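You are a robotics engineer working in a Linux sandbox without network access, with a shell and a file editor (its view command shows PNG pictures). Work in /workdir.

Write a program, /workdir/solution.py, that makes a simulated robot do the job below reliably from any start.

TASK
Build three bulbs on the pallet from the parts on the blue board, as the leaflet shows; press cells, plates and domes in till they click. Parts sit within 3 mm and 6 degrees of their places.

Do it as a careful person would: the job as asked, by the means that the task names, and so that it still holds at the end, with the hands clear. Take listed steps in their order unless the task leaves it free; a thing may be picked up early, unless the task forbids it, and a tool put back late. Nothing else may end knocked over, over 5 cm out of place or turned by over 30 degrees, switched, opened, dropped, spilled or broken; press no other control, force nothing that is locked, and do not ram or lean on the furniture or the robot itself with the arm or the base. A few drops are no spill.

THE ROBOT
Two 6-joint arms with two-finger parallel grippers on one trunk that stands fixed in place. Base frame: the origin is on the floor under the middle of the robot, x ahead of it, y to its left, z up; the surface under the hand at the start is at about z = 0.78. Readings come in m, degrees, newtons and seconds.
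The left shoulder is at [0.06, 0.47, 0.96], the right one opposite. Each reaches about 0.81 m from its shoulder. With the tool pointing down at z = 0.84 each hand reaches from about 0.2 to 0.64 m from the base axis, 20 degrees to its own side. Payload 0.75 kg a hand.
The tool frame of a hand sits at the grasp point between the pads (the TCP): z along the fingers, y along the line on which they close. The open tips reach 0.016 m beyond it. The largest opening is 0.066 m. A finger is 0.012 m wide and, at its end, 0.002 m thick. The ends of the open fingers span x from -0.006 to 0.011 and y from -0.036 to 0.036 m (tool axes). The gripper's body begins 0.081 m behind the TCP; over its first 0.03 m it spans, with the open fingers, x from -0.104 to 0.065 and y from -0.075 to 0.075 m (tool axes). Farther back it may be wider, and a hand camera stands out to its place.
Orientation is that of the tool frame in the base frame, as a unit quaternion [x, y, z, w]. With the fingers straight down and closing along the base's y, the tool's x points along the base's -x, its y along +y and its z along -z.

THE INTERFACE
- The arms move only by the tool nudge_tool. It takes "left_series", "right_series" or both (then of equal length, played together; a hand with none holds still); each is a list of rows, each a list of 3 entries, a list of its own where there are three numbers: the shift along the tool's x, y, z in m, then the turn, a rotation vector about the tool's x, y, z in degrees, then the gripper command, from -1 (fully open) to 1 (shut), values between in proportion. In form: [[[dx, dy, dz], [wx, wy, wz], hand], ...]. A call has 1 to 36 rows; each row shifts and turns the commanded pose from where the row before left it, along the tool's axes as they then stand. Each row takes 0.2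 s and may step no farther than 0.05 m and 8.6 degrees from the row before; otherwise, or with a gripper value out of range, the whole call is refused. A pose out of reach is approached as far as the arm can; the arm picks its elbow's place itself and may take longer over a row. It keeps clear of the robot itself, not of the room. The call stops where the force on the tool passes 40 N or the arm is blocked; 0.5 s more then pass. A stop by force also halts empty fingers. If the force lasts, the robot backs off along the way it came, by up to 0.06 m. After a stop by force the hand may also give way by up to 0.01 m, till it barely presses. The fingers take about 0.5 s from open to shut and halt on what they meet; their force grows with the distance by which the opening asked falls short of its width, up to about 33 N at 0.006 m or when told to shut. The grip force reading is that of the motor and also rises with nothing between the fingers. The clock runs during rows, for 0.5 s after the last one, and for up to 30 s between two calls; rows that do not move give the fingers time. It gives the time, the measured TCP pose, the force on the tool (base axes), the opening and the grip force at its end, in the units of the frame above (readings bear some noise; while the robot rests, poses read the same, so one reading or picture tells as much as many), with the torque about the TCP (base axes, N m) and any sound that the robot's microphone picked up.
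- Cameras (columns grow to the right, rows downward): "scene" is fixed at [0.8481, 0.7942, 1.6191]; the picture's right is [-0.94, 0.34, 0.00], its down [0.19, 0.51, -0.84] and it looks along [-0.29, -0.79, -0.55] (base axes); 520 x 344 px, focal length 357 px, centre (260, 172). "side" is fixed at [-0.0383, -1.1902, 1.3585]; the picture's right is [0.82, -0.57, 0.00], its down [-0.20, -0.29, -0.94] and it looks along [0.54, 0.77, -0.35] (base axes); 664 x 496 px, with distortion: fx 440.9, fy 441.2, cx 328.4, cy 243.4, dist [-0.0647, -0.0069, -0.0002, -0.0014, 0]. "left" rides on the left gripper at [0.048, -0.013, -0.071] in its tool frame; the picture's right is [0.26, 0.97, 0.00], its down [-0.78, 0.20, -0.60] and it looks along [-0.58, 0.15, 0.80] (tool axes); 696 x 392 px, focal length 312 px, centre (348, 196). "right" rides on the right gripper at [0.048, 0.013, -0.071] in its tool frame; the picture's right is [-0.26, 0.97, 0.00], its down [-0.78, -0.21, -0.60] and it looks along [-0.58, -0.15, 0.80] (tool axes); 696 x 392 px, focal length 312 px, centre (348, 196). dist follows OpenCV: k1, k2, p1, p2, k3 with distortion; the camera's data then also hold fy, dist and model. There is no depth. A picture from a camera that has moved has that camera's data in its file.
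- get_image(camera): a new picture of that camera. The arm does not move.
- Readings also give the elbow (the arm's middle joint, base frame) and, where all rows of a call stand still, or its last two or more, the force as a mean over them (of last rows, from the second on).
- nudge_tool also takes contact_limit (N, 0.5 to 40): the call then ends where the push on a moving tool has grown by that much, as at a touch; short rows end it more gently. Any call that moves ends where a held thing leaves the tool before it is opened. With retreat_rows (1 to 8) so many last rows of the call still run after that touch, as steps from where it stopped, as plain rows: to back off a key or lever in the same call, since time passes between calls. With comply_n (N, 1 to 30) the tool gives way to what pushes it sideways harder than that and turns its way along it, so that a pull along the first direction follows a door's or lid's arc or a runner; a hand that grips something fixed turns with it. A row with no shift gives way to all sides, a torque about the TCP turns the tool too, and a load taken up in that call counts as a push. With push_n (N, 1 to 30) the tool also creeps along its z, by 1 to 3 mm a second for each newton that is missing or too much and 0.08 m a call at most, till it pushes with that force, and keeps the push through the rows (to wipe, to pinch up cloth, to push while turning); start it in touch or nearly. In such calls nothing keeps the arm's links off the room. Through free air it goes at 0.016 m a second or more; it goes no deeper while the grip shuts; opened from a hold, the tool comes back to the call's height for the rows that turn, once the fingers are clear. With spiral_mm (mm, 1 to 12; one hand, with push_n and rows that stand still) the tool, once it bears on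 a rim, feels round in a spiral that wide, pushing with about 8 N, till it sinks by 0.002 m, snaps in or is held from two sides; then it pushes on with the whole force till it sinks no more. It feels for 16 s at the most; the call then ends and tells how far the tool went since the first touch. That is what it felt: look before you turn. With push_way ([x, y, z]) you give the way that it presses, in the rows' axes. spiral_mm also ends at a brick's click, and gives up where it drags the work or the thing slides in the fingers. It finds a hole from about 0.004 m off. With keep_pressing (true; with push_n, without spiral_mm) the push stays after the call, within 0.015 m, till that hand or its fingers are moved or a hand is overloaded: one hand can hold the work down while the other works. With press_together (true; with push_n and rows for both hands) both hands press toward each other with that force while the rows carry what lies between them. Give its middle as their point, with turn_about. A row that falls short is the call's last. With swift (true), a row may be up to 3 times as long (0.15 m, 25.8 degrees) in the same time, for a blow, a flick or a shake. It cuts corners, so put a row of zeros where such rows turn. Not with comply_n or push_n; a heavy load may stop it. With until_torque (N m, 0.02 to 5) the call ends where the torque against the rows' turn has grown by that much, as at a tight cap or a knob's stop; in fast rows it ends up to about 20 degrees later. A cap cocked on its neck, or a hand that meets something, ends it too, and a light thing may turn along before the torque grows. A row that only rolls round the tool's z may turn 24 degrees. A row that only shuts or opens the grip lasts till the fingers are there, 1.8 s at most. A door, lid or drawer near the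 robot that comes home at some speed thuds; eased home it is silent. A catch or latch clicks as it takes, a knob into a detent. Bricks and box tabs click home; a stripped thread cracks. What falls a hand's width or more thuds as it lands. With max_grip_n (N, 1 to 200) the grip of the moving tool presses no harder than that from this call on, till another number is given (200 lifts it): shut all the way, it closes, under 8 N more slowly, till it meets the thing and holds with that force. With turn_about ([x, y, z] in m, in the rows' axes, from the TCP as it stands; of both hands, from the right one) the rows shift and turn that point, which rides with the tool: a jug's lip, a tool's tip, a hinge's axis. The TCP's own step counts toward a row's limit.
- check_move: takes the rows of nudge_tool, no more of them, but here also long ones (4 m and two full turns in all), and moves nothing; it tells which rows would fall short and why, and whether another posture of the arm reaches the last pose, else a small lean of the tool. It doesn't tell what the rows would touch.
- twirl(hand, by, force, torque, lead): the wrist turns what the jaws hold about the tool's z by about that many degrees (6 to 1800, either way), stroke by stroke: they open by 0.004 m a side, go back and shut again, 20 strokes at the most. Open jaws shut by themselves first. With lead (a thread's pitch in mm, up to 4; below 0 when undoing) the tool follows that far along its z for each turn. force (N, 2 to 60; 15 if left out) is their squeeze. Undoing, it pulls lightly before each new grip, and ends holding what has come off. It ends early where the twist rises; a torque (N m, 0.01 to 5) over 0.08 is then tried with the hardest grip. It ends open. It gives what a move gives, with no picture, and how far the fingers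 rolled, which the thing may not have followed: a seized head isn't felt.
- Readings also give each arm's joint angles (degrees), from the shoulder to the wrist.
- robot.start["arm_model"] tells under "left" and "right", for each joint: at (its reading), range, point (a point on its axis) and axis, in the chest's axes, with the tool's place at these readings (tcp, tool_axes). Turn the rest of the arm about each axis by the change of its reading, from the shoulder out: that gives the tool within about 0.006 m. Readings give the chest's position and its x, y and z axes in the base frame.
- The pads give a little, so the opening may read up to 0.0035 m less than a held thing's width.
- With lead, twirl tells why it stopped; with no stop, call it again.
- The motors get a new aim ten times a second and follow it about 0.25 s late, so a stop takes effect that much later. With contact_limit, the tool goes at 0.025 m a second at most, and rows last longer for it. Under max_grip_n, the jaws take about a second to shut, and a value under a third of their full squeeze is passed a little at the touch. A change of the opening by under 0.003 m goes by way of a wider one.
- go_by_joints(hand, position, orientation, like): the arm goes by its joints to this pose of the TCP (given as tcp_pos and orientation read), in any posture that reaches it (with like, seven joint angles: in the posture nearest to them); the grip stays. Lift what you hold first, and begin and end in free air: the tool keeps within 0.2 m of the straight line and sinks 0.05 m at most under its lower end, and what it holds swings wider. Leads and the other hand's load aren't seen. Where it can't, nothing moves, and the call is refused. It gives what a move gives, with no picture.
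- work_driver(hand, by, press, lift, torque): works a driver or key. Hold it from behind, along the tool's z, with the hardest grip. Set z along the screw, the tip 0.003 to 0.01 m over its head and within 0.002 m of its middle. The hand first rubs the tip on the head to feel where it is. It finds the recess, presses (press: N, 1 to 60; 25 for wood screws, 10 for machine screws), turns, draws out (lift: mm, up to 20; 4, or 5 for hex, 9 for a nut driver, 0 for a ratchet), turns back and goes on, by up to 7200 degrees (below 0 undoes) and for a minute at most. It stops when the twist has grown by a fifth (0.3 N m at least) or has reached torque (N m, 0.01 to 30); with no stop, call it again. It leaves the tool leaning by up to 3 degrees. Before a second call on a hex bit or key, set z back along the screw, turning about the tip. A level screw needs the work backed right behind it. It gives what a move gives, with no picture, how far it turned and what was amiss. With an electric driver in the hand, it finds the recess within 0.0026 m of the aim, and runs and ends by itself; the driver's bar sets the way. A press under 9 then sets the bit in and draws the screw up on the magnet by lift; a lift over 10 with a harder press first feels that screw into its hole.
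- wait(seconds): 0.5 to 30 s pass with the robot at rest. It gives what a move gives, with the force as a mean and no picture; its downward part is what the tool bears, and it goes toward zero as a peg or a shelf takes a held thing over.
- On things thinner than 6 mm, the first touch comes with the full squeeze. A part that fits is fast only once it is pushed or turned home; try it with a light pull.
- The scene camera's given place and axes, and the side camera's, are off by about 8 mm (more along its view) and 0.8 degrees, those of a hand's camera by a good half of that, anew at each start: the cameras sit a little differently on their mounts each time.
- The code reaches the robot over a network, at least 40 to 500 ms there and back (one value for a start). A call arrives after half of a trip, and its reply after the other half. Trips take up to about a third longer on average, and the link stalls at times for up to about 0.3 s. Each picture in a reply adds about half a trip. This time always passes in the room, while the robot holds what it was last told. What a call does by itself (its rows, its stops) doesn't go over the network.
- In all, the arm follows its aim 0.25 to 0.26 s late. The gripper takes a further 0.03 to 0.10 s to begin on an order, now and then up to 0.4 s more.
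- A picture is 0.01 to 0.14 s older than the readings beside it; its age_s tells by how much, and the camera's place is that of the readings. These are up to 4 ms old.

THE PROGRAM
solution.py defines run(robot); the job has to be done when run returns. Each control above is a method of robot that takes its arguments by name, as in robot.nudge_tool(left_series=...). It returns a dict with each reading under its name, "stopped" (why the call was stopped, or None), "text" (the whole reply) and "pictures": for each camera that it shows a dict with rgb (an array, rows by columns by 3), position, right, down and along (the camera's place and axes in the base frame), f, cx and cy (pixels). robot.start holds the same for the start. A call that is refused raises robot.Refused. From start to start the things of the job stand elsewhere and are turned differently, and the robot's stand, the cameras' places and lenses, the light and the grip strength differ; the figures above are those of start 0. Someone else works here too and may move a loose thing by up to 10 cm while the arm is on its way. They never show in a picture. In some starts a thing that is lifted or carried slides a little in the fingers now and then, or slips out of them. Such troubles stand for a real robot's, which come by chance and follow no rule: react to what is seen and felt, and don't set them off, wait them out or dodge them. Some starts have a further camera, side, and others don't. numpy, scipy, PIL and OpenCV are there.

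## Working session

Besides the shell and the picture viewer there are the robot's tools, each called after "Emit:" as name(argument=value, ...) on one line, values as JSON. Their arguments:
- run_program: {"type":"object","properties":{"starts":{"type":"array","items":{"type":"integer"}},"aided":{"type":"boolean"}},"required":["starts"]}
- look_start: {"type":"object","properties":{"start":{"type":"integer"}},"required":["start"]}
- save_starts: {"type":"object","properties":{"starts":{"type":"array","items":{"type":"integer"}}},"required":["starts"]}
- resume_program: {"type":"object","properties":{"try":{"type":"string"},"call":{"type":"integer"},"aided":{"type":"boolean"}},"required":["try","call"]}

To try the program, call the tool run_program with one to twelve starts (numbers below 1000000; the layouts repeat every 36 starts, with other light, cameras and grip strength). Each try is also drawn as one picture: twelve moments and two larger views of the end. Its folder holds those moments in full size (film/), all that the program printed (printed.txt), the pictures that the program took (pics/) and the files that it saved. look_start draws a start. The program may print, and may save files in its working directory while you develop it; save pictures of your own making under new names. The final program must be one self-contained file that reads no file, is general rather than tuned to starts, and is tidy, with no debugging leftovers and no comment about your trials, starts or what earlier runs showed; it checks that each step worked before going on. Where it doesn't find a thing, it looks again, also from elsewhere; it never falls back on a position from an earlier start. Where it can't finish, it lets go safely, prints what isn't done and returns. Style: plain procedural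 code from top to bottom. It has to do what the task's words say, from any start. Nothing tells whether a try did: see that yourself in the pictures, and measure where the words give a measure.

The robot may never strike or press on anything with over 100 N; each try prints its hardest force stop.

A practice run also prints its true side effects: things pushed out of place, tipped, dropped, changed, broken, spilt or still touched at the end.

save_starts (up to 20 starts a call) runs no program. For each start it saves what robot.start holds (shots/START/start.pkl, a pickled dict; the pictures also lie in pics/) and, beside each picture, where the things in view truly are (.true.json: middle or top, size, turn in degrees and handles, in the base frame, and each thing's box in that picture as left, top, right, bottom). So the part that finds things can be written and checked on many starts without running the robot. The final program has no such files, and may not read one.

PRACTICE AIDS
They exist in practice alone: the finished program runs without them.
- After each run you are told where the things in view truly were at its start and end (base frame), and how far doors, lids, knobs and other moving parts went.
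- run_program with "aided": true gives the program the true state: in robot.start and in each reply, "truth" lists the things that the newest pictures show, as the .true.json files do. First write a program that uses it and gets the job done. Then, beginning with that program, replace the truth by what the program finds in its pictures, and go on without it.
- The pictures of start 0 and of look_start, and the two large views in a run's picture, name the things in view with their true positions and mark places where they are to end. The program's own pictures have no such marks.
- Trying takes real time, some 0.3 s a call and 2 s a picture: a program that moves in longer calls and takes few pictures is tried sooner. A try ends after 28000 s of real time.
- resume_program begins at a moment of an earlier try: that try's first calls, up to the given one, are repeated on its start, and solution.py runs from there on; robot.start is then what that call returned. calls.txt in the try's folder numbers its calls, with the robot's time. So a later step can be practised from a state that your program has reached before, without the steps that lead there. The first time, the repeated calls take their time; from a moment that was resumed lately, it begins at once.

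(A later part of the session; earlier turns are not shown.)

```bash
cd /workdir; cat src/1_base.py src/4_plan.py
```

```text
"""Build three bulbs on the pallet: housings, then cells, then plates, then domes.

All places are in the board's frame: the origin lies on the floor under the middle of the blue
board, x points away from the robot, y along the board and z up. Poses are 4 x 4 matrices,
lengths are metres and angles are degrees.
"""
import cv2
import numpy as np
from scipy import ndimage
from scipy.optimize import linear_sum_assignment
from scipy.spatial.transform import Rotation

UP = np.array([0.0, 0.0, 1.0])
HANDS = ("left", "right")

# The board and what is fixed on it.
MAT_Z, BOARD_Z = 0.780, 0.788
BOARD_HALF = (0.12, 0.38)
PALLET_X, PALLET_HALF, PALLET_Z = 0.058, (0.038, 0.135), 0.7996
SOCKETS = [np.array([PALLET_X, y, 0.844]) for y in (0.095, 0.0, -0.095)]
SOCKET_RADII = (0.0258, 0.0212)
PEGS = [(0.062, 0.210), (0.062, 0.322), (-0.055, 0.285)]
CELL_RINGS = [(-0.07, 0.055), (-0.07, 0.115), (-0.07, 0.175)]
PLATE_PADS = [(-0.07, -0.035), (-0.07, -0.130), (-0.07, -0.225)]
DOME_PADS = [(0.062, -0.210), (0.062, -0.322), (-0.055, -0.328)]
HOLDERS = [(xy, radius, top) for places, radius, top in (
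    (PEGS, 0.0091, 0.8105), (CELL_RINGS, 0.014, 0.8057), (PLATE_PADS, 0.02, 0.797),
    (DOME_PADS, 0.033, 0.795)) for xy in places]

# The arm, and a finger in the tool's frame with y counted from half the opening.
UPPER_ARM, FOREARM, WRIST_TO_TCP = 0.3058, 0.2999, 0.1999
JOINT_STIFFNESS = np.array([43, 265, 227, 10, 37, 10.4])
FULL_OPENING = 0.066
FINGERTIP = np.array([0.0043, 0.0, 0.0155])
FINGER_EDGES = np.array([[(7.59, 0.05, 15.59), (-1.2, -0.14, 15.17)],
                         [(-1.18, 0.1, 13.5), (-17.01, 4.51, -30.0)],
                         [(18.33, 21.9, -30.0), (9.57, 3.02, 13.5)]]) / 1000
FINGER_WEDGE = np.array([(9.2, 0, 15.6), (9.2, 2.1, 15.6), (-0.6, 0, 15.2), (-0.6, 2.1, 15.2),
                         (22.4, 6.6, -50), (22.4, 30.6, -50), (-24.3, 6.6, -50),
                         (-24.3, 30, -50)]) / 1000
FINGER_ROOT = np.array([(x, y, z) for x, z in ((19, -36), (27, -45), (29, -52), (26, -59), (0, -59))
                        for y in (6, 31)]) / 1000


# ---------------------------------------------------------------- geometry

def unit(v):
    v = np.asarray(v, float)
    return v / (length(v)[..., None] + 1e-12)


def cross(a, b):
    return a.take((1, 2, 0), -1) * b.take((2, 0, 1), -1) - a.take((2, 0, 1), -1) * b.take((1, 2, 0), -1)


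def length(v):
    return np.sqrt((v * v).sum(-1))


def turn(vector):
    """The rotation matrix of a rotation vector."""
    return cv2.Rodrigues(np.radians(np.asarray(vector, float)))[0]


def turn_vector(rotation):
    return Rotation.from_matrix(rotation).as_rotvec(degrees=True)


def angle_between(a, b):
    return np.degrees(np.arctan2(length(cross(a, b)), (a * b).sum(-1)))


def angle_about(a, b, axis):
    return np.degrees(np.arctan2((cross(a, b) * axis).sum(-1), (a * b).sum(-1)))


def turn_onto(a, b):
    """The least rotation that takes direction a to direction b."""
    return turn(unit(cross(a, b)) * angle_between(a, b))


def pose(place=(0, 0, 0), rotation=None):
    result = np.eye(4)
    result[:3, 3] = place
    if rotation is not None:
        result[:3, :3] = rotation
    return result


def inverse(frame):
    return pose(-frame[:3, :3].T @ frame[:3, 3], frame[:3, :3].T)


def apply(frame, points):
    return np.asarray(points) @ frame[:3, :3].T + frame[:3, 3]


def shifted(frame, by):
    return pose(by) @ frame


def nudged(frame, step):
    """The pose after a step of six numbers: a shift and a turn about its own origin."""
    return pose(frame[:3, 3] + step[:3], turn(step[3:6]) @ frame[:3, :3])


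def step_between(a, b):
    return np.r_[b[:3, 3] - a[:3, 3], turn_vector(b[:3, :3] @ a[:3, :3].T)]


def turned_about(point, vector):
    rotation = turn(vector)
    return pose(point - rotation @ point, rotation)


def pointing(yaw, lean=0.0, roll=0.0):
    """Tool axes: the camera faces towards yaw, and the fingers lean that way from straight down."""
    return turn([0, 0, yaw]) @ turn([0, -lean, 0]) @ turn([roll, 0, 0]) @ np.diag([-1.0, 1.0, -1.0])


def spokes(count):
    angles = np.arange(count) * 2 * np.pi / count
    return np.stack([np.cos(angles), np.sin(angles), 0 * angles], -1)


def circle(centre, radius, count):
    return np.asarray(centre) + radius * spokes(count)


# ---------------------------------------------------------------- the arms

# What the motors' readings miss: six joint offsets, the shoulder's place and tilt, and the
# tool's place and turn. These are the sizes to be expected of them.
ERROR_SIZES = np.array([3, 1, 1, 2.5, 2.5, 2.5] + [0.04, 0.04, 0.003, 0.4, 0.4]
                       + [0.002] * 3 + [0.4] * 3)


def read_pose(reply, hand):
    return pose(reply[hand + "_tcp_pos"], Rotation.from_quat(reply[hand + "_orientation"]).as_matrix())


def linkage(arm, read):
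    """The joints' axes and a point on each, for tool poses as the motors read them."""
    shoulder, along = arm["shoulder"], read[..., :3, 2]
    wrist = read[..., :3, 3] - WRIST_TO_TCP * along
    span = wrist - shoulder
    reach, out = length(span)[..., None], unit(span * [1, 1, 0])
    side = cross(UP, out)
    cosine = (UPPER_ARM ** 2 + reach ** 2 - FOREARM ** 2) / (2 * UPPER_ARM * reach)
    rise = np.arcsin(span[..., 2:] / reach) + np.arccos(np.minimum(cosine, 1.0))
    elbow = shoulder + UPPER_ARM * (np.cos(rise) * out + np.sin(rise) * UP)
    fore = unit(wrist - elbow)
    return [UP, side, side, fore, unit(cross(fore, along)), along], [shoulder, shoulder, elbow] + [wrist] * 3


def true_pose(arm, read, errors=None):
    """Where the tool truly is, in the board's frame, when the motors read this pose."""
    errors = arm["errors"] if errors is None else errors
    result = arm["base"] @ pose(errors[6:9]) @ turned_about(arm["shoulder"], [*errors[9:11], 0])
    for axis, point, offset in zip(*linkage(arm, read), errors):
        result = result @ turned_about(point, axis * offset)
    return result @ read @ pose(errors[11:14], turn(errors[14:17]))


def pose_to_read(arm, target):
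    """The reading at which the tool is truly at the target."""
    read = inverse(arm["base"]) @ target
    for _ in range(4):
        read = read @ inverse(true_pose(arm, read)) @ target
    return read


def wrist_state(arm, read):
    """The wrist's place from the shoulder, and its twist, bend and roll."""
    (_, side, _, fore, bend, along), points = linkage(arm, read)
    angles = angle_about(side, bend, fore), angle_between(fore, along), angle_about(bend, read[..., :3, 1], along)
    return np.concatenate([points[3] - points[0], np.stack(angles, -1)], -1)


def tool_axes(arm, state):
    """The tool's axes, as the motors read them, in a state of the wrist."""
    (_, side, _, fore, _, _), _ = linkage(arm, pose(arm["shoulder"] + state[:3] + WRIST_TO_TCP * UP))
    bend = turn(fore * state[3]) @ side
    along = turn(bend * state[4]) @ fore
    across = turn(along * state[5]) @ bend
    return np.c_[cross(across, along), across, along]


def posture(arm, tools):
    """The distance from shoulder to wrist and the wrist's three angles, at poses of the tool."""
    state = wrist_state(arm, inverse(arm["base"] @ pose(arm["errors"][6:9])) @ tools)
    return length(state[..., :3]), state[..., 3], state[..., 4], state[..., 5]


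def reachable(arm, tools, stretch=0.588):
    reach, twist, bend, roll = posture(arm, tools)
    return (0.16 < reach) & (reach < stretch) & (abs(twist) < 120) & (12 < bend) & (bend < 121) & (abs(roll) < 165)


def within_reach(arm, read, stretch):
    """A reading itself, or else the same drawn in towards the shoulder."""
    span = read[:3, 3] - WRIST_TO_TCP * read[:3, 2] - arm["shoulder"]
    most = np.sqrt(stretch ** 2 - span[2] ** 2)
    return shifted(read, unit(span * [1, 1, 0]) * min(most - np.hypot(*span[:2]), 0))


def outward(arm, place):
    """The direction, as a yaw, in which the arm reaches out to a place."""
    way = np.asarray(place)[:2] - apply(arm["base"], arm["shoulder"])[:2]
    return float(np.degrees(np.arctan2(way[1], way[0])))


def tool_pose(job, hand):
    return true_pose(job[hand], read_pose(job["reply"], hand))


def opening(job, hand):
    return job["reply"][hand + "_opening"]


def grip_for(width):
    return float(np.clip(1 - 2 * width / FULL_OPENING, -1, 1))


def joint_slopes(arm, read):
    """The tool's shift and turn for a degree of each joint."""
    return np.array([np.r_[np.radians(cross(axis, read[:3, 3] - point)), axis]
                     for axis, point in zip(*linkage(arm, read))]).T


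def joint_slopes_at(arm, read, point):
    """The same for a point of the tool."""
    matrix = joint_slopes(arm, read)
    return matrix + np.r_[np.cross(np.radians(matrix[3:].T), read[:3, :3] @ point).T, np.zeros((3, 6))]


def play(arm, read):
    """How far each joint's command may go to either side before friction lets the joint follow."""
    reach = length((read[:3, 3] - WRIST_TO_TCP * read[:3, 2] - arm["shoulder"])[:2])
    return np.array([0.3, 1.5 * reach, 0.33, 0.0, 0.0, 0.1])


def joint_step(arm, start, end):
    matrix = joint_slopes(arm, start) * np.array([200] * 3 + [1] * 3)[:, None]
    wanted = step_between(start, end) * np.array([200] * 3 + [1] * 3)
    return np.linalg.solve(matrix.T @ matrix + 1e-4 * np.eye(6), matrix.T @ wanted)


def command_for(arm, read):
    """The command that holds the tool at a reading: it leads by what weight and friction hold back."""
    return within_reach(arm, nudged(read, joint_slopes(arm, read) @ (arm["bias"] + arm["slack"])), 0.603)


def listen(job, reply):
    """Keep count of the clicks: a snap is a part going home, a pop is one coming loose again."""
    heard = str(reply.get("heard"))
    job["clicks"] += heard.count("snap") - heard.count("pop")
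    return reply


def send(job, hand, rows, **options):
    """Play rows on one hand, and keep track of the pose that it is commanded to. After a stop or
    a row out of reach that pose is no longer the sum of the rows, and is reckoned from the reading."""
    arm = job[hand]
    reply = job["reply"] = listen(job, job["robot"].nudge_tool(**{hand + "_series": rows}, **options))
    for shift, vector, _ in rows:
        arm["aim"] = arm["aim"] @ pose(shift, turn(vector))
    arm["grip"] = rows[-1][2]
    if reply["stopped"] or "out of reach" in reply["text"]:
        arm["aim"] = command_for(arm, read_pose(reply, hand))
    return reply


def row_between(start, end, grip):
    step = step_between(start, end)
    return [(start[:3, :3].T @ step[:3]).tolist(), (start[:3, :3].T @ step[3:]).tolist(), grip]


def line(start, end, pace):
    """Poses along a straight line, the start left out."""
    step = step_between(start, end)
    count = int(max(length(step[:3]) / pace, length(step[3:]) / min(7.5, 400 * pace))) + 1
    return [nudged(start, step * (k + 1) / count) for k in range(count)]


def still_rows(count, grip):
    return [[[0, 0, 0], [0, 0, 0], grip] for _ in range(count)]


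def rows_along(arm, read, path):
    """Rows that take the tool through these readings."""
    rows, aim = [], arm["aim"]
    for place in path:
        limit = play(arm, place)
        arm["slack"] = np.clip(arm["slack"] + [4, 6, 2, 0, 0, 2] * joint_step(arm, read, place), -limit, limit)
        for command in line(aim, command_for(arm, place), 0.048):
            rows.append(row_between(aim, command, arm["grip"]))
            aim = command
        read = place
    return rows


def follow(job, hand, path, free=True):
    """Play a path of readings. False if the arm was stopped. In free air, learn how far the command
    has to lead; what is more than weight can explain is an error in the reckoning of that command."""
    arm = job[hand]
    rows = rows_along(arm, read_pose(job["reply"], hand), path) + still_rows(1, arm["grip"])
    for k in range(0, len(rows), 36):
        if send(job, hand, rows[k:k + 36])["stopped"]:
            return False
    if free:
        read = read_pose(job["reply"], hand)
        lead = joint_step(arm, read, arm["aim"]) - arm["slack"]
        arm["bias"] = np.clip(lead, -2.5, 2.5)
        arm["aim"] = nudged(arm["aim"], joint_slopes(arm, read) @ (arm["bias"] - lead))
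    return True


def move(job, hand, *targets, pace):
    """Go through the poses in straight lines. False if the arm was stopped on the way."""
    path = [read_pose(job["reply"], hand)]
    for target in targets:
        path += line(path[-1], pose_to_read(job[hand], target), pace)
    return follow(job, hand, path[1:])


def miss_at(job, hand, target, point):
    """What a point of the tool still lacks to its place at the target, and what the tool lacks in turn."""
    tool = tool_pose(job, hand)
    return np.r_[apply(target, point) - apply(tool, point), step_between(tool, target)[3:]]


def advance(job, hand, target, point, way, distance, free=True):
    """Go some distance along a way, and meanwhile bring a point of the tool onto the way's line
    through its place at the target. The wrist, which runs freely, does most of that."""
    arm = job[hand]
    read = read_pose(job["reply"], hand)
    to_read = read[:3, :3] @ tool_pose(job, hand)[:3, :3].T
    miss = miss_at(job, hand, target, point)
    aside = miss[:3] - way * (way @ miss[:3])
    gain = 0.9 if length(aside) > 0.005 else 0.65
    weights = 1 / np.array([0.0001] * 3 + [0.4] * 3)
    matrix = np.r_[joint_slopes_at(arm, read, point) * weights[:, None], np.diag(play(arm, read) / 0.07)]
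    wanted = np.r_[gain * np.r_[to_read @ aside, to_read @ miss[3:]] * weights, np.zeros(6)]
    joints = np.linalg.lstsq(matrix, wanted, rcond=None)[0]
    end = shifted(nudged(read, joint_slopes(arm, read) @ joints), to_read @ way * distance)
    return follow(job, hand, line(read, end, max(0.004, abs(distance) / 6)), free)


def settle(job, hand, target, point, way, within, tries, free=True):
    """Bring a point of the tool to its place along a way: within so much aside, and so much along. It
    comes near only once it is in line. False if the arm is stopped, held up or not yet near the place."""
    arm, lag = job[hand], 0.0
    bias, miss = arm["bias"], miss_at(job, hand, target, point)
    for _ in range(tries):
        along = way @ miss[:3]
        aside, there = length(miss[:3] - along * way), abs(along) < within[1]
        if there and aside < within[0] and length(miss[3:]) < 1.8:
            break
        distance = 0.0 if there else max(np.clip(0.8 * along, -0.012, 0.012), along - 0.018)
        distance = min(distance, max(along - 6 * (aside - 0.002), 0))
        went = advance(job, hand, target, point, way, distance, free)
        miss = miss_at(job, hand, target, point)
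        lag = max(lag + min(distance, 0.012) - (along - way @ miss[:3]), 0)
        if not went or lag > 0.008:
            arm["bias"] = bias
            return False
        bias = arm["bias"] if lag < 0.003 else bias
    return length(miss[:3]) < 0.006


def bear_down(job, hand, target, point, force):
    """Press a point of the tool straight down, over its place at the target, with about this force.
    The command leads each joint by as much as the joint gives, so that the tool does not slide off."""
    arm, read = job[hand], read_pose(job["reply"], hand)
    level = pose_to_read(arm, shifted(target, -UP * miss_at(job, hand, target, point)[2]))
    torques = np.degrees(joint_slopes_at(arm, read, point)[:3].T @ (-force * UP))
    deeper = nudged(level, joint_slopes(arm, read) @ np.degrees(torques / JOINT_STIFFNESS))
    return follow(job, hand, [deeper, deeper], free=False)


def set_grip(job, hand, grip, **options):
    return send(job, hand, still_rows(3, grip), **options)
# ---------------------------------------------------------------- keeping clear

def box_points(low, high, step):
    """Points on the faces of a box."""
    grid = np.stack(np.meshgrid(*[np.linspace(a, b, int((b - a) / step) + 2) for a, b in zip(low, high)]), -1)
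    return grid[((grid == low) | (grid == high)).any(-1)]


# The gripper in the tool's frame: its carriage, its two cameras and its wrist; and one finger.
GRIPPER_BODY = np.vstack([box_points((-0.03, -0.075, -0.1), (0.03, 0.075, -0.055), 0.02),
                          box_points((0.04, -0.035, -0.095), (0.065, 0.035, -0.065), 0.02),
                          box_points((-0.108, -0.03, -0.135), (-0.055, 0.03, -0.085), 0.02),
                          box_points((-0.035, -0.04, -0.24), (0.035, 0.04, -0.12), 0.035)])
FINGER = np.vstack([(1 - share) * corners[:4] + share * corners[4:] for share in np.linspace(0, 1, 7)
                    for corners in (FINGER_WEDGE, (FINGER_WEDGE + FINGER_WEDGE[[2, 3, 1, 0, 6, 7, 5, 4]]) / 2)])
# The table, the board, and what stands behind and beside the work: the belt's things, the press, the trays.
FURNITURE = np.array([((-0.16, -9, 0), (9, 9, MAT_Z)),
                      ((-BOARD_HALF[0], -BOARD_HALF[1], 0), (*BOARD_HALF, BOARD_Z)),
                      ((0.315, -9, 0), (9, 9, 0.9)), ((0.22, -9, 0), (9, -0.22, 0.87)), ((0.29, -9, 0), (9, -0.1, 9)),
                      ((-0.16, -9, 0), (9, -0.57, 0.85)), ((-0.16, 0.62, 0), (9, 9, 0.87))])
# The slab that the robot's arms stand on, in the robot's frame.
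SLAB = ((-9, -0.6, 0), (0.195, 0.6, 0.84))


def gripper_points(width):
    finger = FINGER + [0, width / 2, 0]
    return np.vstack([GRIPPER_BODY, finger, finger * [1, -1, 1]])


def socket_top(job, socket):
    return apply(job["pallet"], SOCKETS[socket])


def gaps(job, points, skip=(), furniture=FURNITURE):
    """About how far each point is from the nearest thing, the parts to be skipped aside."""
    gap = np.min([gap_to_box(points, *box) for box in furniture] + [
        gap_to_leaflet(job["leaflet"], points), gap_to_box(apply(inverse(job["left"]["base"]), points), *SLAB)], axis=0)
    low = points[..., 2] < 0.96
    if low.any():
        spots = points[low]
        bounds = spots.min(0) - 0.09, spots.max(0) + 0.09
        near = [gap[low], gap_to_box(apply(inverse(job["pallet"]), spots) - [PALLET_X, 0, 0],
                                     (-PALLET_HALF[0], -PALLET_HALF[1], 0), (*PALLET_HALF, PALLET_Z))]
        posts = HOLDERS + [(top[:2], SOCKET_RADII[0], top[2]) for top in apply(job["pallet"], SOCKETS)]
        near += [np.maximum(np.hypot(spots[:, 0] - x, spots[:, 1] - y) - radius, spots[:, 2] - top)
                 for (x, y), radius, top in posts
                 if bounds[0][0] < x < bounds[1][0] and bounds[0][1] < y < bounds[1][1]]
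        near += [gap_to_part(part, spots) for part in job["parts"]
                 if not any(part is other for other in skip) and gap_to_box(middle(part), *bounds) < 0]
        gap[low] = np.min(near, axis=0)
    return gap


def room_for(job, tool, width, skip):
    """The room that is left at a pose of the tool and on the way to it, beyond a margin that grows
    from the tips on. The margin shrinks if one survey after the other has found no way to go on."""
    points = gripper_points(width)
    margins = np.minimum(0.0015 + 0.08 * (FINGERTIP[2] - points[:, 2]), 0.012) / max(job["surveys"], 1)
    return (gaps(job, apply(tool, [points, points - 0.02 * UP]), skip) - margins).min()


# ---------------------------------------------------------------- ways to hold the parts

HOVER = 0.045


def make_grasp(kind, spot, depth, lean, widths, grip, force, reads):
    """Fingers that move along the part's y at a spot of it, lean about that line and reach so deep past it;
    their openings before and after, the grip that takes hold and its force, and what opening then reads."""
    axes = pointing(0, lean)
    tip = np.array(spot) + depth * axes[:, 2]
    return {"kind": kind, "tool": pose(tip - axes @ FINGERTIP, axes), "spot": np.array(spot), "lean": lean,
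            "width": widths[0], "release": widths[1], "grip": grip, "force": force, "reads": reads}


# A housing is held by fingers spread inside its mouth, or by its neck; a plate by its capacitor.
GRASPS = ([make_grasp("housing", (0.00032 * lean, 0, 0.053), 0, lean, (0.002, 0.002), -1, 200, (0.026, 0.06))
           for lean in (-20, -10, 0, 10, 20, 30)]
          + [make_grasp("housing", (0, 0, 0.042), 0.002, lean, (0.064, 0.064), 1, 20, (0.033, 0.056))
             for lean in (-90, -75, -65, 65, 75, 90)]
          + [make_grasp("cell", (0, 0, 0.06), 0.003, lean, (0.04, 0.032), 1, 200, (0.015, 0.027))
             for lean in (-75, -60, -45, -30, -15, 0, 15, 30, 45, 60, 75)]
          + [make_grasp("cell", (0, 0, height), 0.003, lean, (0.036, 0.032), 1, 200, (0.015, 0.027))
             for height in (0.012, 0.036, 0.056) for lean in (-88, 88)]
          + [make_grasp("plate", (0, 0, 0.0088), 0.003, lean, (0.026, 0.026), 1, 200, (0.007, 0.013))
             for lean in (-30, -15, 0, 15, 30, 45)]
          + [make_grasp("dome", DOME_CENTRE, -0.005, lean, (FULL_OPENING, FULL_OPENING), 1, 15, (0.052, 0.0652))
             for lean in (-30, -15, 0, 15, 30, 45)]
          + [make_grasp("press", (0, 0, 0.004 * abs(np.sin(np.radians(lean)))), 0, lean, (0, 0), 1, 200, ())
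             for lean in (-30, -15, 0, 15, 30, 42, 52)])
SPINS = np.array([pose(rotation=turn([0, 0, spin])) for spin in range(0, 360, 10)])


def backed_off(tool, distance=HOVER):
    return shifted(tool, -distance * tool[:3, 2])


def strain(arm, tools):
    """What it costs the arm to work at poses: it is least exact when stretched or near its limits."""
    reach, twist, bend, roll = posture(arm, tools)
    excesses = np.array([(reach - 0.51) / 0.035, (0.25 - reach) / 0.03, (abs(twist) - 40) / 40, (35 - bend) / 10,
                         (bend - 108) / 8, (abs(roll) - 130) / 20, abs(roll) / 150,
                         angle_between(tools[..., :3, 2], -UP) / 45])
    return np.where(reachable(arm, tools), (np.maximum(excesses, 0) ** 2).sum(0), np.inf)


def awkwardness(job, part, grasp, tools):
    """What speaks against a grasp at its spins round a part: one finger lower than the other, a finger on
    a cell's circuit board, spreading in a housing that can slide away, and failures there before."""
    cost = (grasp["lean"] / 90) ** 2 + 6 * tools[:, 2, 1] ** 2 + np.where(tools[:, 2, 2] < -0.15, 0, np.inf)
    if part.get("sided"):
        cost += 3 * SPINS[:, 1, 0] ** 2
    if grasp["grip"] < 0 and tilt(part["pose"]) > 45:
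        cost += 8
    for failed in job["failed"]:
        cost += 3 * ((length(tools[:, :3, 3] - failed[:3, 3]) < 0.02) & (abs(tools[:, :3, 1] @ failed[:3, 1]) > 0.9))
    return cost


def working_poses(job, part, skip, width="width"):
    """For each hand and grasp, the cheapest pose of the tool at a part that can be reached,
    left again and is clear of everything: {(hand, number of the grasp): (cost, pose, part)}."""
    best = {}
    for number, grasp in enumerate(GRASPS):
        for hand in HANDS if grasp["kind"] == part["kind"] else ():
            tools = part["pose"] @ SPINS @ grasp["tool"]
            costs = strain(job[hand], tools) + awkwardness(job, part, grasp, tools)
            costs[~reachable(job[hand], shifted(tools, 0.03 * UP), stretch=0.597)] = np.inf
            least = 20
            for k in np.argsort(costs):
                if costs[k] >= least:
                    break
                room = room_for(job, tools[k], grasp[width], skip)
                cost = costs[k] + 4 * max(1 - room / 0.006, 0) ** 2
                if room > 0 and cost < least:
                    least, best[hand, number] = cost, (cost, tools[k], part)
    return best


# ---------------------------------------------------------------- planning a move

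# The height of each part's foot in a finished bulb.
SEAT_Z = {"housing": 0.813, "cell": 0.803, "plate": 0.879, "dome": 0.883}
RELAY_COST = 5.0
LYING_TILT = {"housing": 73, "cell": 92}


def seated(job, kind=None):
    return [part for part in job["parts"] if "socket" in part and kind in (None, part["kind"])]


def loose(job, kind):
    return [part for part in job["parts"] if "socket" not in part and part["kind"] == kind]


def open_sockets(job, kind):
    return [socket for socket in range(3) if all(part["socket"] != socket for part in seated(job, kind))]


def kind_due(job):
    """The kind of part whose turn it is; None once all are in."""
    return next((kind for kind in KINDS if open_sockets(job, kind)), None)


def seat(job, kind, socket):
    """Where a part belongs in one of the bulbs."""
    return {"kind": kind, "pose": pose([*socket_top(job, socket)[:2], SEAT_Z[kind]]), "socket": socket}


def squatters(job, kind, socket):
    """The loose parts of a kind that lie askew on their seat in a bulb."""
    return [part for part in loose(job, kind) if overlap(part, seat(job, kind, socket))]


def seat_poses(job, kind, socket):
    """The poses in which a part can be let go at its seat; a cell drops the last of the way."""
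    target = seat(job, kind, socket)
    if kind == "cell":
        target["pose"] = shifted(target["pose"], 0.017 * UP)
    return working_poses(job, target, squatters(job, kind, socket), "release")


def least_cost(poses):
    return min([cost for cost, _, _ in poses.values()], default=np.inf)


def cheapest(picks, puts):
    """The cheapest hand and grasp that serve both ends of a move."""
    moves = [{"cost": picks[key][0] + puts[key][0], "hand": key[0], "grasp": GRASPS[key[1]], "pick": picks[key][1],
              "part": picks[key][2], "put": puts[key][1], "target": puts[key][2]} for key in picks if key in puts]
    return min(moves, key=lambda option: option["cost"], default={"cost": np.inf})


def free_spots(job, part, attitude, spacing):
    """Poses of a part in this attitude on the bare board with room around, the roomiest in each stretch of it."""
    kind = part["kind"]
    body = apply(attitude, np.r_[surface(kind, 32), surface(kind, 32) * [0.5, 0.5, 1]][::3])
    base = body[body[:, 2] < body[:, 2].min() + 0.002]
    xs, ys = np.meshgrid(np.arange(-0.12, 0.121, 0.01), np.arange(-0.36, 0.361, 0.012))
    places = np.stack([xs, ys, np.full_like(xs, BOARD_Z - min(body[:, 2].min(), 0))], -1).reshape(-1, 3)
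    places = places[on_board(places[:, None] + base, -0.012).all(1)]
    places = places[gaps(job, places[:, None] + body[::40], [part], furniture=[]).min(1) > 0.005]
    rooms = gaps(job, places[:, None] + body, [part], furniture=[]).min(1)
    spots = []
    for k in np.argsort(-rooms):
        if rooms[k] > 0.005 and all(length(places[k] - spot["pose"][:3, 3]) > spacing for spot in spots):
            spots.append({"kind": kind, "pose": shifted(attitude, places[k]), "room": rooms[k]})
    return spots


def relay_poses(job, part, spots, puts):
    """The poses in which to leave a part at one of these spots; their cost includes taking it on from there."""
    best = {}
    for spot in spots:
        there = working_poses(job, spot, [part])
        onward = cheapest(there, puts)["cost"] + 3 * max(1 - spot["room"] / 0.015, 0) + RELAY_COST
        for key, (cost, tool, _) in there.items():
            if cost + onward < best.get(key, (np.inf,))[0]:
                best[key] = (cost + onward, tool, spot)
    return best


def plan_relay(job, part, picks, puts):
    """The cheapest move to a free spot from which the part can go on to its seat. One that lies
    and is hard to stand up where it is, is first laid down elsewhere."""
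    stands = relay_poses(job, part, free_spots(job, part, np.eye(4), 0.055), puts)
    plans = [cheapest(picks, stands)]
    if plans[0]["cost"] > 4 * RELAY_COST and part["kind"] in LYING_TILT and tilt(part["pose"]) > 30:
        attitudes = SPINS[::3] @ pose(rotation=turn([0, LYING_TILT[part["kind"]], 0]))
        spots = [spot for attitude in attitudes for spot in free_spots(job, part, attitude, 0.12)]
        plans.append(cheapest(picks, relay_poses(job, part, spots, stands)))
    return min(plans, key=lambda plan: plan["cost"])


def plan_move(job, kind):
    """The next move that brings a part of this kind into or nearer to its seat; the hardest seat comes first."""
    parts, sockets = loose(job, kind), open_sockets(job, kind)
    parts, sockets = next(((squatters(job, kind, socket), [socket]) for socket in sockets
                           if squatters(job, kind, socket)), (parts, sockets))
    picks = [working_poses(job, part, [part]) for part in parts]
    puts = [seat_poses(job, kind, socket) for socket in sockets]
    direct = [[cheapest(pick, put) for put in puts] for pick in picks]
    pairs = zip(*linear_sum_assignment([[min(option["cost"], 15) for option in row] for row in direct]))
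    for i, j in sorted(pairs, key=lambda pair: -least_cost(puts[pair[1]])):
        best = dict(direct[i][j], target=seat(job, kind, sockets[j]))
        if best["cost"] > RELAY_COST + 4 and picks[i] and puts[j]:
            best = min(best, plan_relay(job, parts[i], picks[i], puts[j]), key=lambda option: option["cost"])
        if best["cost"] < np.inf:
            return best
    return None


def plan_rescue(job, kind):
    """A move that fetches a later part from where the seated parts of this kind would shut it in."""
    others = [part for part in job["parts"] if "socket" in part or part["kind"] != kind]
    later = dict(job, parts=others + [seat(job, kind, socket) for socket in open_sockets(job, kind)])
    for part in others:
        if "socket" in part or length(middle(part) - socket_top(job, 1)) > 0.25:
            continue
        now = working_poses(job, part, [part])
        if least_cost(working_poses(later, part, [part])) > least_cost(now) + 4:
            crowded = dict(later, parts=later["parts"] + loose(job, kind))
            plan = plan_relay(crowded, part, now, seat_poses(later, part["kind"], 1))
            if plan["cost"] < np.inf:
                return plan
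    return None
```

```bash
cd /workdir; cat src/5_go.py src/7_run.py
```

```text
# ---------------------------------------------------------------- getting about

def crossing(arm, start, end):
    """Readings on the straight way between two, with the wrist's joints turning evenly."""
    first, last = wrist_state(arm, start), wrist_state(arm, end)
    count = int(max(length(end[:3, 3] - start[:3, 3]) / 0.035, length(last[3:] - first[3:]) / 7)) + 2
    return [within_reach(arm, pose(place, tool_axes(arm, state)), 0.597)
            for place, state in zip(np.linspace(start[:3, 3], end[:3, 3], count), np.linspace(first, last, count))]


def carried_points(job, hand):
    """Points on the gripper and on what it holds, in the tool's frame."""
    held = job[hand]["held"]
    load = apply(held["pose"], surface(held["kind"], 8)) if held else np.zeros((0, 3))
    return np.r_[gripper_points(max(opening(job, hand), (1 - job[hand]["grip"]) * FULL_OPENING / 2)), load]


def travel(job, hand, target):
    """Rise, cross over as low as is safe and come down to the target. False if the arm was stopped."""
    arm = job[hand]
    ends = read_pose(job["reply"], hand), pose_to_read(arm, target)
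    points, options = carried_points(job, hand), []
    for height in np.arange(min(end[2, 3] for end in ends), 1.12, 0.015):
        path = crossing(arm, *[shifted(end, UP * max(height - end[2, 3], 0)) for end in ends])
        gap = gaps(job, np.array([apply(true_pose(arm, read), points) for read in path])).min()
        options.append((min(gap, 0.022) - 0.02 * height, path))
        if gap > 0.022:
            break
    path = max(options, key=lambda option: option[0])[1]
    return follow(job, hand, line(ends[0], path[0], 0.025) + path + path[-1:] + line(path[-1], ends[1], 0.018))


def park(job, hand):
    arm = job[hand]
    place = apply(arm["base"], arm["shoulder"] + [0.22, 0, 0.12])
    if length(tool_pose(job, hand)[:3, 3] - place) > 0.04:
        travel(job, hand, pose(place, pointing(outward(arm, place))))


def make_way_for(job, hand):
    park(job, HANDS[1 - HANDS.index(hand)])


# ---------------------------------------------------------------- looking

def viewing_pose(arm, target, distance, slant, yaw):
    """The tool's pose that shows the target just above the fingertips, seen at this slant."""
    axes = pointing(yaw, slant - 20)
    return pose(target - distance * pointing(yaw, slant)[:, 2] - axes @ arm["read_mount"][:3, 3], axes)


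def viewing_poses(job, spots, height, count):
    """Poses of the hands, drawn anew each time, that together show these spots best and from all sides."""
    random, options, gains = job["random"], [], []
    for hand in HANDS:
        arm = job[hand]
        for target in random.choice(spots, 12 * count + 150):
            slant, yaw = random.uniform(0, 40), 0.7 * outward(arm, target) + random.uniform(-50, 50)
            tool = viewing_pose(arm, target, height / np.cos(np.radians(slant)), slant, yaw)
            if strain(arm, tool) < 10 and gaps(job, apply(tool, gripper_points(FULL_OPENING)[::5])).min() > height / 6:
                view = dict(arm["lens"], frame=tool @ arm["mount"])
                rays = spots - view["frame"][:3, 3]
                sharpness = sample(view["free"], project(view, spots)) * (height / length(rays)) ** 3
                gains.append(sharpness[:, None, None] * (np.eye(3) - unit(rays)[:, :, None] * unit(rays)[:, None]))
                options.append((hand, tool))
    known, chosen = 0.1 * np.eye(3), []
    while options and len(chosen) < count:
        best = np.argmin((np.linalg.det(known + np.array(gains)) ** -0.15).sum(1))
        known = known + gains.pop(best)
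        chosen.append(options.pop(best))
    return sorted(chosen, key=lambda option: (option[0], -option[1][1, 3]))


def overview_poses(job):
    xs, ys = np.meshgrid(*[np.arange(*span, 0.05) for span in WORK_AREA])
    spots = np.stack([xs, ys, np.full_like(xs, 0.81)], -1).reshape(-1, 3)
    return viewing_poses(job, spots[gap_to_leaflet(job["leaflet"], spots) > 0], 0.33, 20)


def clear_of(view, parts):
    """The mask of the pixels that neither the fingers nor these parts hide."""
    hidden = np.zeros_like(view["free"])
    for part in parts:
        points = apply(part["pose"], surface(part["kind"]))
        if ((points - view["frame"][:3, 3]) @ view["frame"][:3, 2]).min() > 0.005:
            fill_hull(hidden, project(view, points))
    return view["free"] * (1 - cv2.dilate(hidden, np.ones((7, 7), np.uint8)))


def in_world(view, arm, held):
    return dict(held, pose=view["frame"] @ inverse(arm["mount"]) @ held["pose"])


def look(job, hand):
    """Take a picture with a hand's camera, and learn from the landmarks in it."""
    arm = job[hand]
    view = snapshot(job, hand)
    view["clear"] = clear_of(view, job["parts"] + ([in_world(view, arm, arm["held"])] if arm["held"] else []))
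    allow_drift(arm, 0.0003, 0.03)
    learn_errors(arm, [view], np.r_[BOARD_MARKS, pallet_marks(job["pallet"])], (6, 4, 2))
    add_colours(view, arm["board"])
    return view


def tour(job, poses, shoot=look):
    """Take a picture at each of these poses."""
    views = []
    for hand, tool in poses:
        make_way_for(job, hand)
        job[hand]["grip"] = -1.0
        travel(job, hand, tool)
        views.append(shoot(job, hand))
    return views


def look_closely(job, place):
    return tour(job, viewing_poses(job, np.r_[circle(place, 0.035, 8), [place + 0.035 * UP]], 0.2, 3))


# ---------------------------------------------------------------- taking stock

def follow_pallet(job, views):
    """Measure where the pallet stands on the board; what is seated on it has moved along."""
    pallet = job["pallet"]
    for reach in (9, 6, 4, 2):
        centre, normal, pull = apply(pallet, SOCKETS[1]), np.diag([4e4, 4e4, 0.1]), np.zeros(3)
        for view in views_of(views, centre, 0.1):
            misses, found, jacobian = landmark_misses(view, pallet_marks(pallet), reach)
            swing = np.r_[np.radians(cross(UP, view["frame"][:3, 3] - centre)), UP]
            jacobian, weights = np.c_[jacobian[:, :2], jacobian @ swing], found * trust(misses, reach)
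            normal, pull = normal + jacobian.T @ (weights[:, None] * jacobian), pull + jacobian.T @ (weights * misses)
        x, y, yaw = np.linalg.solve(normal, pull)
        pallet = shifted(turned_about(centre, yaw * UP) @ pallet, [x, y, 0])
    for part in seated(job):
        part["pose"] = pallet @ inverse(job["pallet"]) @ part["pose"]
    job["pallet"] = pallet


def is_in_seat(part, seat_pose):
    """A dome is nearly a ball, so only its centre counts."""
    point, lean = (DOME_CENTRE, 0) if part["kind"] == "dome" else (np.zeros(3), tilt(part["pose"]))
    miss = apply(part["pose"], point) - apply(seat_pose, point)
    return length(miss[:2]) < 0.004 and abs(miss[2]) < 0.004 and lean < 6


def peering_into(view, housing):
    """The picture with all of a housing masked out but what its mouth shows."""
    hidden = np.zeros_like(view["free"])
    fill_hull(hidden, project(view, apply(housing["pose"], surface("housing"))))
    fill_hull(hidden, project(view, apply(housing["pose"], circle(BORE[0][-2] * UP, BORE[1][-2], 24))), 0)
    return dict(view, free=view["free"] * (1 - hidden))


def fit_on_seat(job, kind, socket, views):
    """The best fit of a part that is in its seat in a bulb, or lies askew on it."""
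    target = seat(job, kind, socket)["pose"]
    views = views_of(views, apply(target, SHAPES[kind]["middle"]))[:6]
    if kind == "cell":
        views = [peering_into(view, seat(job, "housing", socket)) for view in views]
    raised = shifted(target, (0.02 if kind == "cell" else 0.007) * UP)
    guesses = [target] + [raised @ turned_about(0.01 * UP, 15 * way) for way in spokes(8)]
    fits = [fit_part(kind, guess, views, reaches)
            for guess in guesses for reaches in ((10, 7, 5, 3, 2, 2), (4, 3, 2, 2))]
    part = dict(max(fits, key=merit), views=views)
    if is_in_seat(part, target):
        part.update(pose=target, socket=socket, home=kind == "housing")
    return part


def take_stock(job, views, least):
    """Replace all that is known of the loose parts by what these pictures show with at least this merit."""
    wanted, due = {kind: 3 - len(seated(job, kind)) for kind in KINDS}, kind_due(job)
    found = [part for socket in open_sockets(job, due) for part in [fit_on_seat(job, due, socket, views)]
             if merit(part) > 0.65]
    found += [part for part in find_parts(job, views, wanted, seated(job) + found) if merit(part) > least]
    job["parts"] = seated(job) + [part for kind in KINDS
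                                  for part in [part for part in found if part["kind"] == kind][:wanted[kind]]]


def sort_out(job, views):
    """Take stock from an overview, and look more closely at what is unsure or may hide in a bulb."""
    follow_pallet(job, views)
    take_stock(job, views, 0.4)
    due = kind_due(job)
    unsure = [part for kind in KINDS for part in loose(job, kind) if merit(part) < 0.75]
    if due and sum(merit(part) > 0.75 for part in loose(job, due)) < len(open_sockets(job, due)):
        unsure += [seat(job, due, socket) for socket in open_sockets(job, due)]
    if unsure:
        take_stock(job, views + [view for part in unsure for view in look_closely(job, middle(part))], 0.6)
    job["in doubt"] = False


def survey(job):
    """Look over the whole work area anew, from other places than the last time."""
    sort_out(job, tour(job, overview_poses(job)))


def calibrate_hand(job, hand, poses):
    """Calibrate a hand on the board. Gives the pictures that it took, or none if it failed."""
    views = tour(job, [option for option in poses if option[0] == hand], snapshot)
    travel(job, hand, max(views, key=lambda view: (blueness(view) > 0.12).sum())["tool"])
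    set_grip(job, hand, 0.0)
    views.append(snapshot(job, hand))
    if not calibrate(job[hand], views):
        return []
    job[hand]["board"] = board_colour(views)
    for view in views:
        add_colours(view, job[hand]["board"])
    return views


def set_up(job):
    """Find the board, calibrate both hands on it and find what is on it. False if the board is not found."""
    start = job["robot"].start
    scene = make_view(start["pictures"]["scene"], picture_pose(start["pictures"]["scene"]))
    board = find_board([scene] + [job[hand]["lens"] for hand in HANDS])
    for hand in HANDS:
        job[hand]["base"] = inverse(board)
    poses, overview = overview_poses(job), []
    for hand in HANDS:
        views = calibrate_hand(job, hand, poses) or calibrate_hand(job, hand, overview_poses(job))
        if not views:
            return False
        overview += views
    job["leaflet"] = find_leaflet(overview)
    sort_out(job, overview)
    return True
# ---------------------------------------------------------------- the job

def do_next(job):
    """Do the next thing that is to be done. False if there is none, or no way to do it is found."""
    clicked = [part for part in seated(job) if part["home"] and part["kind"] != "housing"]
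    if len(clicked) > max(job["clicks"], 0):
        clicked[-1]["home"] = False
    for part in seated(job):
        if not part["home"]:
            press_home(job, part)
            return True
    kind = kind_due(job)
    if kind is None:
        return False
    plan = None
    if not job["in doubt"] and loose(job, kind):
        plan = plan_rescue(job, kind) or plan_move(job, kind)
    if plan is None:
        job["surveys"] += 1
        if job["surveys"] > 4:
            return False
        survey(job)
        return True
    make_way_for(job, plan["hand"])
    if pick_up(job, plan):
        job["surveys"] = 0
        put_down(job, plan)
    return True


def inspect(job):
    """Look at the finished bulbs and straighten those that stand askew. Gives the domes that are not seen in place."""
    doubtful = seated(job, "dome")
    for attempt in range(4):
        spots = np.vstack([circle(middle(dome), 0.03, 6) for dome in doubtful])
        views = tour(job, viewing_poses(job, spots, 0.2, 2 + len(doubtful)))
        fits = [(dome, fit_on_seat(job, "dome", dome["socket"], views)) for dome in doubtful]
        doubtful = [dome for dome, fit in fits if merit(fit) < 0.5 or "socket" not in fit]
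        askew = [(dome, fit) for dome, fit in fits if merit(fit) > 0.5 and "socket" not in fit]
        if not doubtful or attempt == 3:
            break
        for dome, fit in askew:
            straighten(job, dome, apply(fit["pose"], DOME_CENTRE))
        doubtful = seated(job, "dome") if askew else doubtful
    return doubtful


def set_down_anywhere(job, hand):
    """Lower what a hand still holds till it rests on something, and let go."""
    held = job[hand]["held"]
    drop = apply(held_pose(job, hand), surface(held["kind"]))[:, 2].min() - MAT_Z
    for down in np.arange(0, drop, 0.015):
        if not settle(job, hand, shifted(tool_pose(job, hand), -min(0.015, drop - down) * UP), FINGERTIP, -UP,
                      (0.01, 0.002), 3, free=False):
            break
    let_go(job, hand, held["grasp"]["release"])


def build(job):
    """Build the bulbs as far as can be. Gives what is not done."""
    if not set_up(job):
        return ["the board was not found"]
    for _ in range(60):
        if not do_next(job):
            break
    missing = [f"bulb {socket + 1} has no {kind} clicked in" for kind in KINDS for socket in range(3)
               if not any(part["socket"] == socket and part["home"] for part in seated(job, kind))]
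    return missing or [f"bulb {dome['socket'] + 1} is not seen upright in its socket" for dome in inspect(job)]


def new_job(robot):
    return {"robot": robot, "reply": robot.start, "random": np.random.default_rng(0), "clicks": 0, "surveys": 0,
            "misses": 0, "in doubt": False, "parts": [], "failed": [], "pressed": [], "pallet": np.eye(4),
            "leaflet": leaflet_pose(0.15, 0, 0), **{hand: new_arm(robot.start, hand) for hand in HANDS}}


def run(robot):
    job = new_job(robot)
    try:
        undone = build(job)
    except robot.Refused as refusal:
        undone = [f"the work was broken off, as a move was refused ({refusal})"]
    for hand in HANDS:
        if job[hand]["held"]:
            set_down_anywhere(job, hand)
        park(job, hand)
    print("Not done: " + "; ".join(undone) if undone else "All three bulbs are built.")
```

```bash
cd /workdir; cat src/6_do.py
```

```text
# ---------------------------------------------------------------- picking up

def aligned(frame, onto):
    """The frame moved onto another's origin and axis, with as little spin as can be."""
    return pose(onto[:3, 3], turn_onto(frame[:3, 2], onto[:3, 2]) @ frame[:3, :3])


def forget(job, part):
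    job["parts"] = [other for other in job["parts"] if other is not part]


def refit(part, view):
    """Sharpen a part's pose with a new picture, or follow it if it has been shifted a little.
    False if the picture does not show the part there."""
    kind, views = part["kind"], [view] + part.get("views", [])[:5]
    stayed = fit_part(kind, part["pose"], views, (5, 3, 2, 2), (0.002, 0.002, 0.001, 3, 3, 3))
    here = merit(fit_part(kind, stayed["pose"], [view], (2, 2), (0.0004, 0.0004, 0.0004, 0.5, 0.5, 0.5)))
    moved = max([fit_part(kind, part["pose"], [view], reaches, (0.005, 0.005, 0.0004, 1, 1, 5))
                 for reaches in ((25, 16, 12, 8, 5, 3, 2, 2), (9, 5, 3, 2, 2))], key=merit)
    if max(here, merit(moved)) < 0.55:
        return False
    part.update(laid_to_rest(dict(stayed, views=views) if here > 0.75 * merit(moved) else dict(moved, views=[view])))
    return True


def take_hold(job, hand):
    """Shut on a part or spread in it. A housing creeps off fingers that spread hard, so those then ease."""
    grasp = job[hand]["held"]["grasp"]
    set_grip(job, hand, grasp["grip"], max_grip_n=grasp["force"])
    if grasp["grip"] < 0:
        set_grip(job, hand, grip_for(opening(job, hand) + 0.0015))


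def is_holding(job, hand):
    """Whether the fingers halt where the part is; eased ones have to feel for it."""
    if job[hand]["held"]["grasp"]["grip"] < 0:
        take_hold(job, hand)
    return fingers_halted(job, hand)


def fingers_halted(job, hand):
    low, high = job[hand]["held"]["grasp"]["reads"]
    return low < opening(job, hand) < high


def check_hold(job, hand):
    """Measure how the part sits in the fingers; False if the picture does not show that.
    The part is taken to have slid only if that fits clearly better."""
    held = job[hand]["held"]
    view = dict(look(job, hand), frame=job[hand]["mount"])
    swing = 0.5 if held["kind"] == "dome" else 6
    searches = (0.001, (4, 3, 2, 2)), (0.003, (12, 8, 5, 3, 2, 2)), (0.006, (30, 20, 12, 7, 4, 2, 2))
    fits = [fit_part(held["kind"], held["pose"], [view], reaches, (shift, 0.0007, shift, swing, swing, swing),
                     held["grasp"]["spot"]) for shift, reaches in searches]
    fit = max(fits, key=lambda fit: merit(fit) + 0.08 * (fit is fits[0]))
    if merit(fit) > 0.4:
        held["pose"] = fit["pose"]
    return merit(fit) > 0.4


def let_go(job, hand, width):
    """Stop pushing, bring the fingers to this opening and draw them back."""
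    arm, read = job[hand], read_pose(job["reply"], hand)
    arm.update(held=None, slack=np.zeros(6))
    send(job, hand, rows_along(arm, read, [read]) + still_rows(2, arm["grip"]) + still_rows(3, grip_for(width)))
    clear = shifted(backed_off(tool_pose(job, hand), 0.01), 0.01 * UP)
    move(job, hand, clear, shifted(backed_off(clear, 0.025), 0.015 * UP), pace=0.008)


def grip_part(job, plan):
    """Bring the fingers round the part, where it was last seen, and take hold. True if they then halt on it."""
    hand, grasp, part = plan["hand"], plan["grasp"], plan["part"]
    tool = aligned(plan["pick"] @ inverse(grasp["tool"]), part["pose"]) @ grasp["tool"]
    if not settle(job, hand, tool, FINGERTIP, tool[:3, 2], (0.0013, 0.0015), 11):
        return False
    job[hand]["held"] = {"kind": part["kind"], "pose": inverse(tool_pose(job, hand)) @ part["pose"], "grasp": grasp}
    take_hold(job, hand)
    return fingers_halted(job, hand)


def lift(job, hand):
    """Lift what is held. A housing's neck tapers, so there the opening tells how far it has slid."""
    held = job[hand]["held"]
    if not move(job, hand, shifted(tool_pose(job, hand), 0.04 * UP), pace=0.007) or not fingers_halted(job, hand):
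        return False
    if held["kind"] == "housing" and held["grasp"]["grip"] > 0:
        height = np.interp(opening(job, hand) / 2 + 0.0005, *SHAPES["housing"]["corners"].T)
        held["pose"] = held["pose"] @ pose(UP * max(0.0465 - height, 0))
    return True


def pick_up(job, plan):
    """Look at the part once more, grip it and lift it. True if it is then in the hand."""
    hand, grasp, part = plan["hand"], plan["grasp"], plan["part"]
    job[hand]["grip"] = grip_for(grasp["width"])
    expected = apply(part["pose"], grasp["spot"][2] * UP)
    if travel(job, hand, backed_off(plan["pick"])) and refit(part, look(job, hand)):
        if length(apply(part["pose"], grasp["spot"][2] * UP) - expected) > 0.008:
            return False
        if grip_part(job, plan) and lift(job, hand):
            forget(job, part)
            check_hold(job, hand)
            return True
        let_go(job, hand, grasp["width"])
    job["failed"].append(plan["pick"])
    job["in doubt"] = True
    return False


# ---------------------------------------------------------------- putting down

RIM_Z = SEAT_Z["housing"] + SHAPES["housing"]["height"]
# For each kind of part, how high its foot is when it is lined up just clear of its seat, when it
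# has surely entered it and at the deepest that it is to go in the fingers; and the most force to use.
FITTING = {"housing": (0.826, 0.8185, 0.815, 3), "cell": (0.827, 0.8195, 0.817, 2),
           "plate": (0.888, 0, 0.875, 11), "dome": (0.889, 0, 0.879, 11)}
# Where to aim, one try after the other, if a part does not go in.
AIMS = np.r_[np.zeros((2, 3)), 0.0015 * spokes(3), -0.0025 * spokes(3)]
PRESS_HEIGHT = {"cell": 0.073, "plate": 0.015, "dome": 0.04}


def held_pose(job, hand):
    return tool_pose(job, hand) @ job[hand]["held"]["pose"]


def tool_for(job, plan, height):
    """The tool's pose at which the held part stands as its target does, over where it is aimed and at this height."""
    held = job[plan["hand"]]["held"]["pose"]
    place = pose([*plan["aim"][:2], height], plan["target"]["pose"][:3, :3])
    return aligned(plan["put"] @ held, place) @ inverse(held)


def lower(job, plan, height, within, tries, free=True):
    hand = plan["hand"]
    return settle(job, hand, tool_for(job, plan, height), job[hand]["held"]["pose"][:3, 3], -UP, within, tries, free)


def press(job, hand, target, point, most):
    """Press a point of the tool down to its place at the target, the harder the longer it is held up,
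    till it is there or something clicks."""
    clicks, force, before = job["clicks"], 2.0, np.inf
    for _ in range(16):
        height = -miss_at(job, hand, target, point)[2]
        force, before = force * (1.55 if height > before - 0.0007 else 1), height
        if height < 0 or force > 1.1 * most or not bear_down(job, hand, target, point, force) or job["clicks"] > clicks:
            break


def bring_over(job, plan):
    """Carry the part to just above its target, and measure its hold again there. False if that fails."""
    hand, target = plan["hand"], plan["target"]
    height = target["pose"][2, 3]
    if "socket" in target:
        height = SOCKETS[0][2] if target["kind"] == "housing" else RIM_Z
    if not travel(job, hand, tool_for(job, plan, height + 0.02)) or not fingers_halted(job, hand):
        return False
    return check_hold(job, hand) or is_holding(job, hand)


def put_in(job, plan):
    """Lower the held part to its target; press a plate or a dome till it clicks. True if it may be let go."""
    hand, kind, clicks = plan["hand"], plan["target"]["kind"], job["clicks"]
    if "socket" not in plan["target"]:
        if lower(job, plan, plan["aim"][2] + 0.005, (0.002, 0.002), 8):
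            lower(job, plan, plan["aim"][2] - 0.001, (0.003, 0.001), 3, free=False)
        return True
    clear, entered, deepest, force = FITTING[kind]
    lower(job, plan, clear, (0.001, 0.0016), 11)
    lower(job, plan, max(deepest, SEAT_Z[kind] + 0.002), (0.003, 0.002), 1, free=False)
    if job["clicks"] == clicks and fingers_halted(job, hand):
        press(job, hand, tool_for(job, plan, deepest), job[hand]["held"]["pose"][:3, 3], force)
    return job["clicks"] > clicks or held_pose(job, hand)[2, 3] < entered


def check_housing(job, part):
    """See whether a housing that has been let go stands squarely in its socket."""
    fit = fit_on_seat(job, "housing", part["socket"], look_closely(job, middle(part)))
    forget(job, part)
    if merit(fit) > 0.6:
        job["parts"].append(fit)
    else:
        job["in doubt"] = True


def try_target(job, plan):
    """Try the held part at its target, aiming a little differently after each miss, till it is in or lost.
    A housing sits ever worse in the fingers, so it is soon left in its socket's mouth to be taken anew."""
    hand, is_housing = plan["hand"], plan["target"]["kind"] == "housing"
    for attempt in range(len(AIMS)):
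        plan["aim"] = plan["target"]["pose"][:3, 3] + AIMS[job["misses"] % len(AIMS)]
        if not fingers_halted(job, hand):
            break
        if bring_over(job, plan):
            job["misses"] = 0 if put_in(job, plan) else job["misses"] + 1
            stretched = not reachable(job[hand], tool_pose(job, hand), stretch=0.565)
            if job["misses"] == 0 or is_housing and (attempt >= 3 or stretched):
                break


def put_down(job, plan):
    """Put the held part at its target, let go and see where it has come to rest."""
    hand, target, clicks = plan["hand"], plan["target"], job["clicks"]
    try_target(job, plan)
    lost = not fingers_halted(job, hand)
    part = dict(target, pose=aligned(held_pose(job, hand), target["pose"]), sided=plan["part"].get("sided"))
    in_housing = target["kind"] == "cell" and "socket" in target and not lost
    let_go(job, hand, opening(job, hand) + 0.007 if in_housing else plan["grasp"]["width"])
    part["home"] = job["clicks"] > clicks
    if lost and not part["home"]:
        job["in doubt"] = True
        return
    job["parts"].append(part)
    if "socket" in part:
        if part["kind"] == "housing":
            check_housing(job, part)
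    elif not refit(part, look(job, hand)):
        job["in doubt"] = not any(refit(part, view) for view in look_closely(job, middle(part)))


def press_home(job, part):
    """Press on a part's top with shut fingers. If it does not click, it counts as loose again,
    unless it has now been seen in its seat and pressed three times."""
    top = shifted(seat(job, part["kind"], part["socket"])["pose"], PRESS_HEIGHT[part["kind"]] * UP)
    poses = working_poses(job, {"kind": "press", "pose": top}, [part])
    clicks = job["clicks"]
    if poses:
        (hand, _), (_, tool, _) = min(poses.items(), key=lambda item: item[1][0])
        make_way_for(job, hand)
        job[hand]["grip"] = 1.0
        if travel(job, hand, shifted(tool, 0.026 * UP)):
            settle(job, hand, shifted(tool, 0.004 * UP), FINGERTIP, -UP, (0.0015, 0.002), 7)
            press(job, hand, shifted(tool, -0.013 * UP), FINGERTIP, 18)
            move(job, hand, shifted(tool, 0.036 * UP), pace=0.01)
        job["failed"] += [tool] * (job["clicks"] == clicks)
    job["pressed"].append((part["kind"], part["socket"]))
    if job["clicks"] == clicks and job["pressed"].count(job["pressed"][-1]) >= 3 and "support" in part:
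        print(f"The {part['kind']} of bulb {part['socket'] + 1} is in its seat, but no click was heard.")
        job["clicks"] += 1
    part["home"] = job["clicks"] > clicks
    if not part["home"]:
        del part["socket"]
        job["in doubt"] = True


def straighten(job, dome, centre):
    """Take a bulb that sticks askew in its socket by its dome, whose centre is seen here, and stand it upright."""
    target = seat(job, "dome", dome["socket"])
    seen = {"kind": "dome", "pose": pose(centre - DOME_CENTRE)}
    plan = cheapest(*[working_poses(job, part, [dome]) for part in (seen, target)])
    if plan["cost"] == np.inf:
        return
    hand = plan["hand"]
    plan.update(put=plan["pick"], aim=target["pose"][:3, 3])
    make_way_for(job, hand)
    job[hand]["grip"] = -1.0
    travel(job, hand, backed_off(plan["pick"]))
    look(job, hand)
    if grip_part(job, plan):
        lower(job, plan, held_pose(job, hand)[2, 3], (0.0015, 0.003), 5, free=False)
        press(job, hand, tool_for(job, plan, SEAT_Z["dome"] - 0.001), job[hand]["held"]["pose"][:3, 3], 5)
    let_go(job, hand, FULL_OPENING)
```

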